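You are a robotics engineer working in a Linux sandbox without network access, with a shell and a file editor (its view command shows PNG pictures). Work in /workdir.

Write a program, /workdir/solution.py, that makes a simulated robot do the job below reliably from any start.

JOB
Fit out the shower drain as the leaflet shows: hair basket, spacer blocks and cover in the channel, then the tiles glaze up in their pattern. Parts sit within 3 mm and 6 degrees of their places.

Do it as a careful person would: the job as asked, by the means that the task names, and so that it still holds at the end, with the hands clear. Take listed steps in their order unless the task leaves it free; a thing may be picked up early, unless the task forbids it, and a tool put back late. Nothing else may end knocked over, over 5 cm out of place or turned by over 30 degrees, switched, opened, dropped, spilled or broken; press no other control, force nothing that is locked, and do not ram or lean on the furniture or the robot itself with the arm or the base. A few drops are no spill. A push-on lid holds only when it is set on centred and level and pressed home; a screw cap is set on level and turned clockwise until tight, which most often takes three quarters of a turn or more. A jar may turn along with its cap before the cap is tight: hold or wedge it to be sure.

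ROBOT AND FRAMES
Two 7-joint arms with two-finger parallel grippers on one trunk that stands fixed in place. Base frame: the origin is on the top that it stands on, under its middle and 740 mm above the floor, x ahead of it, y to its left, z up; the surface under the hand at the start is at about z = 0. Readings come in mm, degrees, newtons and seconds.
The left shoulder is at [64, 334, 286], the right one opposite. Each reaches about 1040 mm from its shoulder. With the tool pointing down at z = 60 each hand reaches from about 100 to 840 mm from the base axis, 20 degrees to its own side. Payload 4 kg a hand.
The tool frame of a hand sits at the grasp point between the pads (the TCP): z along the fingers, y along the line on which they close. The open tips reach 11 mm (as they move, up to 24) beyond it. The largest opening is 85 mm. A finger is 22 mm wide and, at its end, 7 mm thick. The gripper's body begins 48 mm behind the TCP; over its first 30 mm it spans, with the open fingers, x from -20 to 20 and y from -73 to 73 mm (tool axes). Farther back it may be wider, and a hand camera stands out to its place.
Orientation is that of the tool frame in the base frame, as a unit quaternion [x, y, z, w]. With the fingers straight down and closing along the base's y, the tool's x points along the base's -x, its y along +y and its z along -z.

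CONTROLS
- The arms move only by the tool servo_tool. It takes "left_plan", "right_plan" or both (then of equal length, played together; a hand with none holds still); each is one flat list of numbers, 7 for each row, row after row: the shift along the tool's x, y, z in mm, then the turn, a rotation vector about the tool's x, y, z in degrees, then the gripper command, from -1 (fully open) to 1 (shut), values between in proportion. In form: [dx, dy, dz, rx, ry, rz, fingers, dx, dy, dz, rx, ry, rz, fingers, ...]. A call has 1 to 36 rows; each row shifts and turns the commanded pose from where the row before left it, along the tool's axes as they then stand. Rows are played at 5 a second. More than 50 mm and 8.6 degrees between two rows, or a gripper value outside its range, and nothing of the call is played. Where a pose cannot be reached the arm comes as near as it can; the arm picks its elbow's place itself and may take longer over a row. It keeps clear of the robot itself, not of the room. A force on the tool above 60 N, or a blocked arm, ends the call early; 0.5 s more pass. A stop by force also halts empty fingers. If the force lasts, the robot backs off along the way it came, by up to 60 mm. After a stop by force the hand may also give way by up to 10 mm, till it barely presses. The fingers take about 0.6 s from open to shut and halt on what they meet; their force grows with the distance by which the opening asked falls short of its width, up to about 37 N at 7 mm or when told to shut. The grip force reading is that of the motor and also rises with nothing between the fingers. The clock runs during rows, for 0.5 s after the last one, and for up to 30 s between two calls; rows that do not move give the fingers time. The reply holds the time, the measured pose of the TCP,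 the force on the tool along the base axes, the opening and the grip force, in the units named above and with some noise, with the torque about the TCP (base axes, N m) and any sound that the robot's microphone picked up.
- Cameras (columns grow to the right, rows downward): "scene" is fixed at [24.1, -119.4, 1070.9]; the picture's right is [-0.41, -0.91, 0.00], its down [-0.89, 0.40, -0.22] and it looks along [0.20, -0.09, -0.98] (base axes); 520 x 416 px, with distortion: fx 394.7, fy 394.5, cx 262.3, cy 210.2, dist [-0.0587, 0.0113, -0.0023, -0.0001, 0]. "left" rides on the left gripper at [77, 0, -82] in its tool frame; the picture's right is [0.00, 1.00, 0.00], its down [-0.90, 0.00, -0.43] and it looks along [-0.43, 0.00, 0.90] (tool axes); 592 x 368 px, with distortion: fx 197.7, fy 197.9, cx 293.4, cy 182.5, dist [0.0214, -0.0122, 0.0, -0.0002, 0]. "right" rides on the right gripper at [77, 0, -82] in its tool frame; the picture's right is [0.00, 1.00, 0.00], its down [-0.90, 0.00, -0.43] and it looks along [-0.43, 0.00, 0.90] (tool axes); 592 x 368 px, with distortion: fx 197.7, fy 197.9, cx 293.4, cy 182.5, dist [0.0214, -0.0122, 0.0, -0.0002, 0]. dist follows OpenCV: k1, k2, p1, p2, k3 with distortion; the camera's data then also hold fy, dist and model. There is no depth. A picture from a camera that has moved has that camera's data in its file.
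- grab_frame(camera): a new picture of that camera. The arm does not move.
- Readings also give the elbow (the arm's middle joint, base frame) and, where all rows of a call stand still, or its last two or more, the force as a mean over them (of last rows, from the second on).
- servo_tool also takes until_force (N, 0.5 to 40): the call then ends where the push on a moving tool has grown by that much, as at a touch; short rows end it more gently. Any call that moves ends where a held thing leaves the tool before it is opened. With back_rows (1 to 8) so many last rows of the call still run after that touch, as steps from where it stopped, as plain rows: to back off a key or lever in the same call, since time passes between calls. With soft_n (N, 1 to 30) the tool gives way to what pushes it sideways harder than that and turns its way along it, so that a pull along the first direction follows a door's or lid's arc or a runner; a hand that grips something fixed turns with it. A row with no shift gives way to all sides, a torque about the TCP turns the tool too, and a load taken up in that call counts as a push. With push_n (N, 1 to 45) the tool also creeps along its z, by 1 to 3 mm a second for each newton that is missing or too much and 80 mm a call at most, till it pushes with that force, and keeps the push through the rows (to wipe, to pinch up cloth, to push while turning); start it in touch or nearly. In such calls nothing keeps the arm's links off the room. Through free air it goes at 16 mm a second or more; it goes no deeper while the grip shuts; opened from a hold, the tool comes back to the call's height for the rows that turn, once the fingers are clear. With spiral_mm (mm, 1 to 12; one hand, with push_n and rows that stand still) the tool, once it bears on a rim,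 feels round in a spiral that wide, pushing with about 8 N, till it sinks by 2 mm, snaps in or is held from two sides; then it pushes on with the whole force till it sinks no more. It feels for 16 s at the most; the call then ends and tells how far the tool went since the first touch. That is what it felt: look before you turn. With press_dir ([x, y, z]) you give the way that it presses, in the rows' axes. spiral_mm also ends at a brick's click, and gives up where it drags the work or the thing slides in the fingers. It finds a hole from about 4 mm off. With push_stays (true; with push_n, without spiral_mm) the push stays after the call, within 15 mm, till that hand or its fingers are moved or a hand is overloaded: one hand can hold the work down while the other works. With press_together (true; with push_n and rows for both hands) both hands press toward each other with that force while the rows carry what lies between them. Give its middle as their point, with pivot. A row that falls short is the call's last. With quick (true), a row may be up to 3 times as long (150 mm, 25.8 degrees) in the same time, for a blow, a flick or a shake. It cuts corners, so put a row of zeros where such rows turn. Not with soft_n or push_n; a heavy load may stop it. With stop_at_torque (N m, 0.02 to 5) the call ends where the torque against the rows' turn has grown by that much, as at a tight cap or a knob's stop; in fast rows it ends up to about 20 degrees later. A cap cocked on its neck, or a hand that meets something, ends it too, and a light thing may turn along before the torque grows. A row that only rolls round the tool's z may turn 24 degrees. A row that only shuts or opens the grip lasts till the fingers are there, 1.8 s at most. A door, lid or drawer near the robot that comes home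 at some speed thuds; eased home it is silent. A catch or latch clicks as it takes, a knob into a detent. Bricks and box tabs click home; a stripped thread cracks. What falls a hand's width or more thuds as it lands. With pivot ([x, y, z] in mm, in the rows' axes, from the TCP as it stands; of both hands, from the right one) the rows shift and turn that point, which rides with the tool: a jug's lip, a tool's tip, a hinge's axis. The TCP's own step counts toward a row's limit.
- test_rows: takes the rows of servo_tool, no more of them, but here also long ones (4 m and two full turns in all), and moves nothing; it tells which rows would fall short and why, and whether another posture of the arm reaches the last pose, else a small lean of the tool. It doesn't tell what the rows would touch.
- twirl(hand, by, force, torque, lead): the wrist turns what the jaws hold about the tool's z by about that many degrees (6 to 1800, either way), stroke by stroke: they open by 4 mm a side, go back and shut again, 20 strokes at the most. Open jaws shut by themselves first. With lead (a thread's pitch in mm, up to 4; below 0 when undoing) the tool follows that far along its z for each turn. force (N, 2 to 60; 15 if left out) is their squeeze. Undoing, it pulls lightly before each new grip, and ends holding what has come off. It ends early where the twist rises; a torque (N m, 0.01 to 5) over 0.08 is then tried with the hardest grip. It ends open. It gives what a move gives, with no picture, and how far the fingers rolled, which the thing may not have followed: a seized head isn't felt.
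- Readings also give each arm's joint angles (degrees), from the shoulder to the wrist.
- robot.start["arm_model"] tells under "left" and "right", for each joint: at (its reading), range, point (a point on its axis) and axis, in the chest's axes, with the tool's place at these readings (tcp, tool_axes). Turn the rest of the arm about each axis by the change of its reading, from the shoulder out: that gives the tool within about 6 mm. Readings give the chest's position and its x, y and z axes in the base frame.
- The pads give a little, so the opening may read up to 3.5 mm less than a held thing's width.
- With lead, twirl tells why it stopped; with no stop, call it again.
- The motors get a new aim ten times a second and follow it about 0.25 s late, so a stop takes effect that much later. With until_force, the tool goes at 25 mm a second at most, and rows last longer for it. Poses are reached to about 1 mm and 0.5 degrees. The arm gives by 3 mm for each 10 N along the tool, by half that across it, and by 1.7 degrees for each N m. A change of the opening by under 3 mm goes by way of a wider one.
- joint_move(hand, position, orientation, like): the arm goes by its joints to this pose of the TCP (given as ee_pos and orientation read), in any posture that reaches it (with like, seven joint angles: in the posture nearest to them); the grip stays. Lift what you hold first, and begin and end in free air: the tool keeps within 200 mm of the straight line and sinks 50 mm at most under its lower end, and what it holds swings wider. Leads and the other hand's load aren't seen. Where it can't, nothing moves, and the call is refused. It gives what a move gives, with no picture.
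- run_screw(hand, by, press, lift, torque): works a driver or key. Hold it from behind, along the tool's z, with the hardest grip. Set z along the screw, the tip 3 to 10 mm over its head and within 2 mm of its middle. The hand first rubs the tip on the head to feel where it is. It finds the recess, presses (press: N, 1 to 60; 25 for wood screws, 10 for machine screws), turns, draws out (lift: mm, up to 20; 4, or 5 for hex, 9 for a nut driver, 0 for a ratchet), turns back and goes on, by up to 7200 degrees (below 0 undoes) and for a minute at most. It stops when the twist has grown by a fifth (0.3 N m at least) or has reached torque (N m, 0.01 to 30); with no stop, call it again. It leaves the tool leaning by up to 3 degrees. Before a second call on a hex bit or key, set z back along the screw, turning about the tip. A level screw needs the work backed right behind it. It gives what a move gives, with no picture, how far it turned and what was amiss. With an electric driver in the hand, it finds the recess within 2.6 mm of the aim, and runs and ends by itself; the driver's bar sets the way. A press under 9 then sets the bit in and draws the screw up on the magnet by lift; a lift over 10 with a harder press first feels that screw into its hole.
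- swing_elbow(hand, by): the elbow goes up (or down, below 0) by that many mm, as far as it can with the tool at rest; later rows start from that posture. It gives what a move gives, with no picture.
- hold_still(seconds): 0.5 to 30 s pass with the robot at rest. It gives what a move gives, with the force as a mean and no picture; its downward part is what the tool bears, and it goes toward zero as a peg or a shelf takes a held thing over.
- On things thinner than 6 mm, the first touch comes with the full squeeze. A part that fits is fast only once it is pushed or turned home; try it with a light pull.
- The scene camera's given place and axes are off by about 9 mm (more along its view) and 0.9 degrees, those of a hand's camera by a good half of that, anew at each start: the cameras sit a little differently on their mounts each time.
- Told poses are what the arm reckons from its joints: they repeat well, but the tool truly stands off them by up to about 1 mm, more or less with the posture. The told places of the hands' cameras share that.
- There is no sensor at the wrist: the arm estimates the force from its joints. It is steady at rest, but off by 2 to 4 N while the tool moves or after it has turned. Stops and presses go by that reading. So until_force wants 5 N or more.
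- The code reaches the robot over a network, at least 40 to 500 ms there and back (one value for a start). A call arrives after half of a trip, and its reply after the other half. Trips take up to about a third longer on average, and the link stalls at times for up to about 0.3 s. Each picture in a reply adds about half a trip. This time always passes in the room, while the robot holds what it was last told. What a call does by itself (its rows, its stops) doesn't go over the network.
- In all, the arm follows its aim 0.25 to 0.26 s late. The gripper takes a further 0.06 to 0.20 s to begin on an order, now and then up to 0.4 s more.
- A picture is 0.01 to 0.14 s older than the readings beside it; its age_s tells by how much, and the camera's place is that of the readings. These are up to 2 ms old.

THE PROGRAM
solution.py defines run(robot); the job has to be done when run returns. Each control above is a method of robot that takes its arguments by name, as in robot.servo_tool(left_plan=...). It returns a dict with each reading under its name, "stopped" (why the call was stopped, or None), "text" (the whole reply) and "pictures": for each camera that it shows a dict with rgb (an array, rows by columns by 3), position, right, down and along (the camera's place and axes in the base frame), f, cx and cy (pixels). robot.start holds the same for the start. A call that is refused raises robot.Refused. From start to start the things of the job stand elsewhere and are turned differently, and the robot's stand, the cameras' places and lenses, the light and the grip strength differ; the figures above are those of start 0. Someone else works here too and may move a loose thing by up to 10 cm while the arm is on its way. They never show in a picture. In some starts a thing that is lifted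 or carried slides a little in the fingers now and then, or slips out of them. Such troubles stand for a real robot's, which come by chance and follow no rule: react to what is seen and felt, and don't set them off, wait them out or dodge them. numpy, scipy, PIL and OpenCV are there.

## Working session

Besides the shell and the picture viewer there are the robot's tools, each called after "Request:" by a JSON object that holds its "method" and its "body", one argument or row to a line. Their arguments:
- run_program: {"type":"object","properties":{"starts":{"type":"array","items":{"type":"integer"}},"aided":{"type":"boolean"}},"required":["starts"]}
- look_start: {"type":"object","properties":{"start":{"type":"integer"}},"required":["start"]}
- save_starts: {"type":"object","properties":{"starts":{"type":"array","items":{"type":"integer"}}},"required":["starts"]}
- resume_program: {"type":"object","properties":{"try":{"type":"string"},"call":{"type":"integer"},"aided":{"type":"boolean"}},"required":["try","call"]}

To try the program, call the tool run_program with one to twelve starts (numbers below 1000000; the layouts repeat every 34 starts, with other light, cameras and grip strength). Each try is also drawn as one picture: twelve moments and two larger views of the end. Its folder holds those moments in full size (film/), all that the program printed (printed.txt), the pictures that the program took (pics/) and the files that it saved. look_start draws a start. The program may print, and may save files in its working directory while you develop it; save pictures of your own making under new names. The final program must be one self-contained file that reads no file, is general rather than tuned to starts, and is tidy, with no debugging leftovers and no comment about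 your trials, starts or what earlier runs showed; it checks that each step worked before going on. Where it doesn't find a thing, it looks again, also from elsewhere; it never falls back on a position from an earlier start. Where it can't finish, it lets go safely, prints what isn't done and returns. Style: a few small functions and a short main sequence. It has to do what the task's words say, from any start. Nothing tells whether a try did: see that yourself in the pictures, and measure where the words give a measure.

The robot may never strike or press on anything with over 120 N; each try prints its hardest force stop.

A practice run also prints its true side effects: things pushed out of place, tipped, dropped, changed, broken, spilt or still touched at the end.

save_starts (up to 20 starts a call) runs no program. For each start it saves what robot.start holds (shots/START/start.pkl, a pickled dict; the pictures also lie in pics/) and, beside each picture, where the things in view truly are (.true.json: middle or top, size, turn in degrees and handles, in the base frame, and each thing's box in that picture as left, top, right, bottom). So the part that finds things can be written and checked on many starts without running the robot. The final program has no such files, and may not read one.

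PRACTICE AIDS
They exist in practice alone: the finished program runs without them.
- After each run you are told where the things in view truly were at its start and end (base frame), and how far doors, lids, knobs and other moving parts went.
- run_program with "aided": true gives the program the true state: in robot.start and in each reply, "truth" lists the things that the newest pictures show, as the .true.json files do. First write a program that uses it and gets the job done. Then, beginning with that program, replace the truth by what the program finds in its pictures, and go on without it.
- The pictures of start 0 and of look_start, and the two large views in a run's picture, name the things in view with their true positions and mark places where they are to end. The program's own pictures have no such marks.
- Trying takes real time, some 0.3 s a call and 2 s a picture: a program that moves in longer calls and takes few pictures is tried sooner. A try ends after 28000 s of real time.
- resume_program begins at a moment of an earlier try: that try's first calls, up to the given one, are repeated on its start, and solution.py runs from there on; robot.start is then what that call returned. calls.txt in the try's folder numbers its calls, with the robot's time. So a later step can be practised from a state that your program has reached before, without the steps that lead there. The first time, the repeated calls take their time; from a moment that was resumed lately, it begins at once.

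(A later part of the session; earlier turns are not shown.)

View /workdir/dev/a.png

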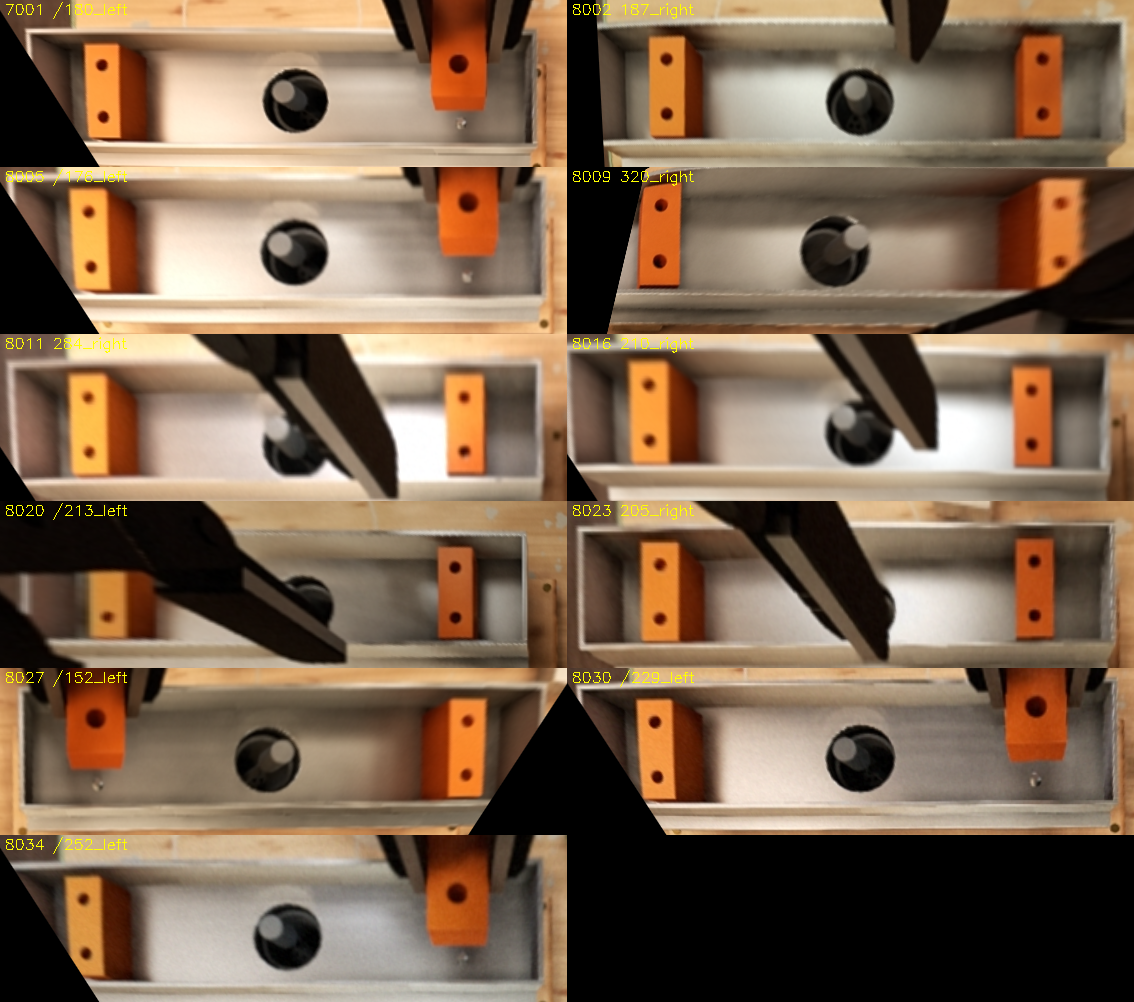

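View /workdir/dev/b.png

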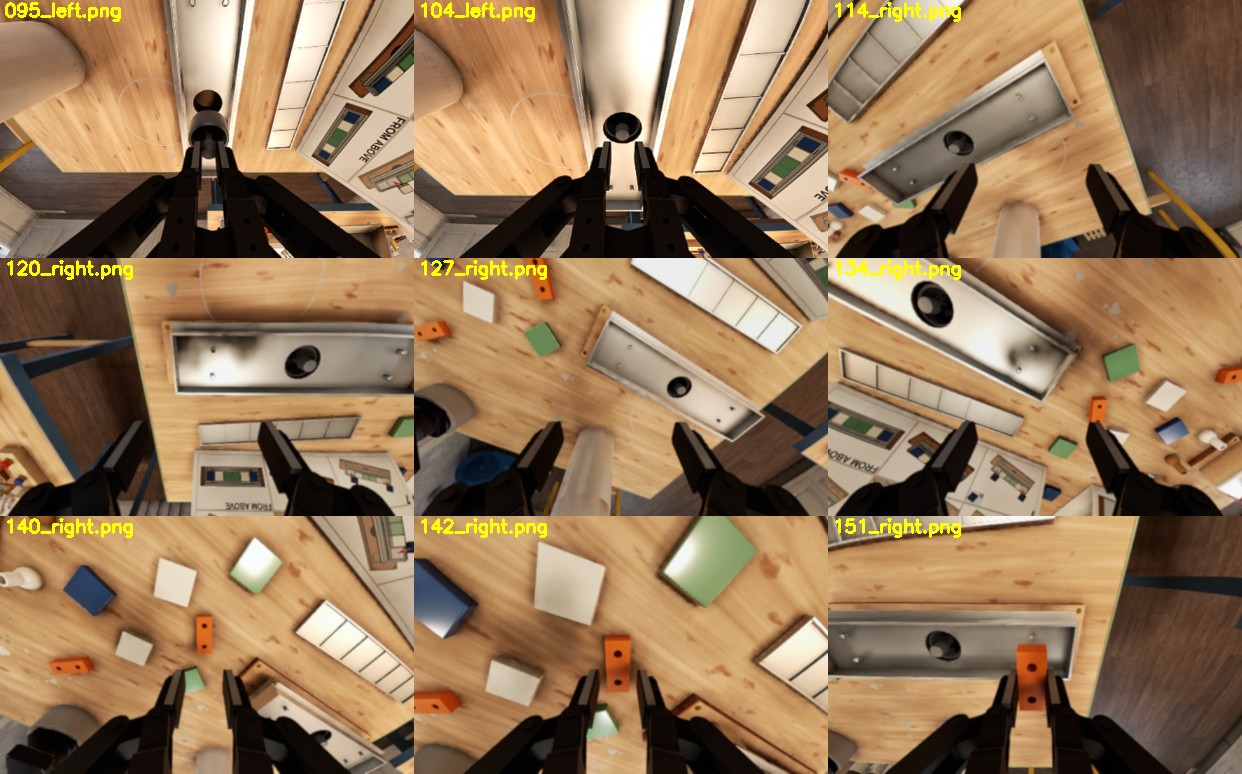

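```bash
cd /workdir; timeout 60 python3 - <<'E'
import cv2,numpy as np,glob,json
def pics(s): return sorted(f for f in glob.glob(f'runs/030_start{s}/pics/*.png') if 'scene' not in f and '/000_' not in f)
num=lambda f:int(f.split('/')[-1][:3])
def im(f):
    a=cv2.resize(cv2.imread(f),None,fx=.5,fy=.5); cv2.putText(a,f.split('start')[1].replace('/pics','')[:-4],(4,14),0,.5,(0,255,255),2); return a
rows=[]
r=[]
for s,n,d in ((8020,213,1),(8020,213,-2),(8023,205,-1),(8030,229,1),(8034,252,1)):
    fs=pics(s); r.append(im(fs[[num(f) for f in fs].index(n)+d]))
rows.append(np.hstack(r))
for s,ps in ((8009,[146]),(8011,[283]),(8020,[287,452]),(8030,[153])):
    seq=[l.split()[-1] for l in open(f'runs/030_start{s}/calls.txt') if l.split()[-1] in('servo_tool','joint_move','grab_frame','hold_still')]
    for p in ps:
        g=seq[:p].count('grab_frame'); rows.append(np.hstack([im(f) for f in pics(s)[g-6:g-1]]))
cv2.imwrite('dev/a.png',np.vstack(rows))
E
```

```text
(no output)
```

View /workdir/dev/a.png

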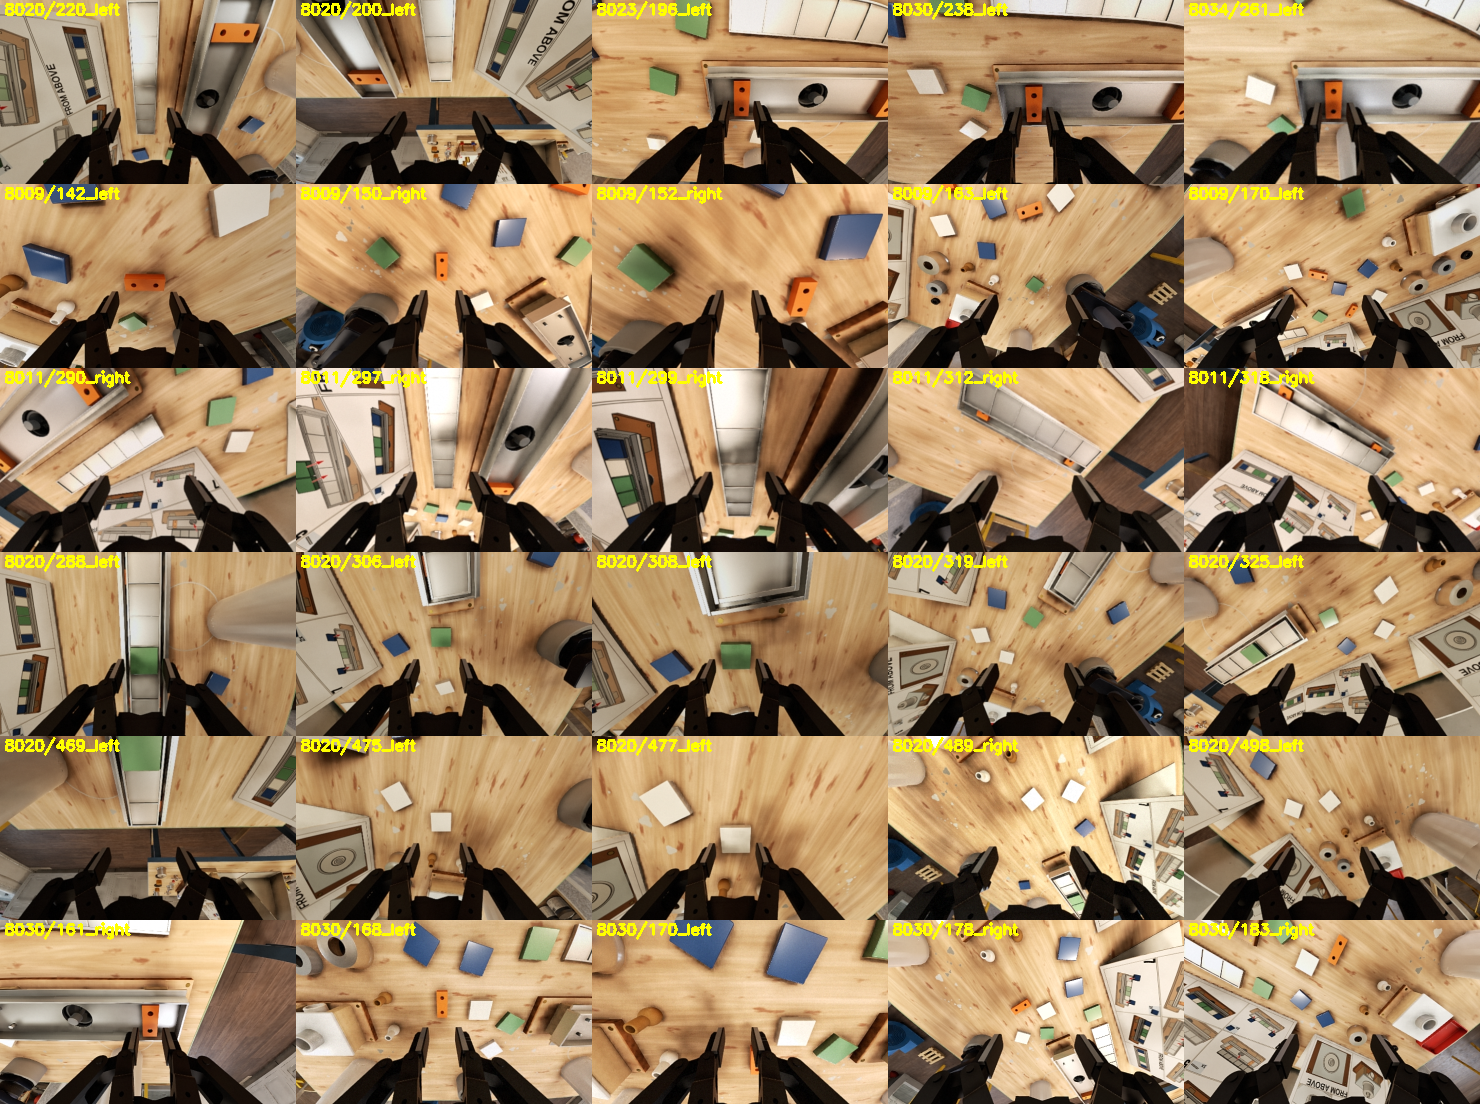

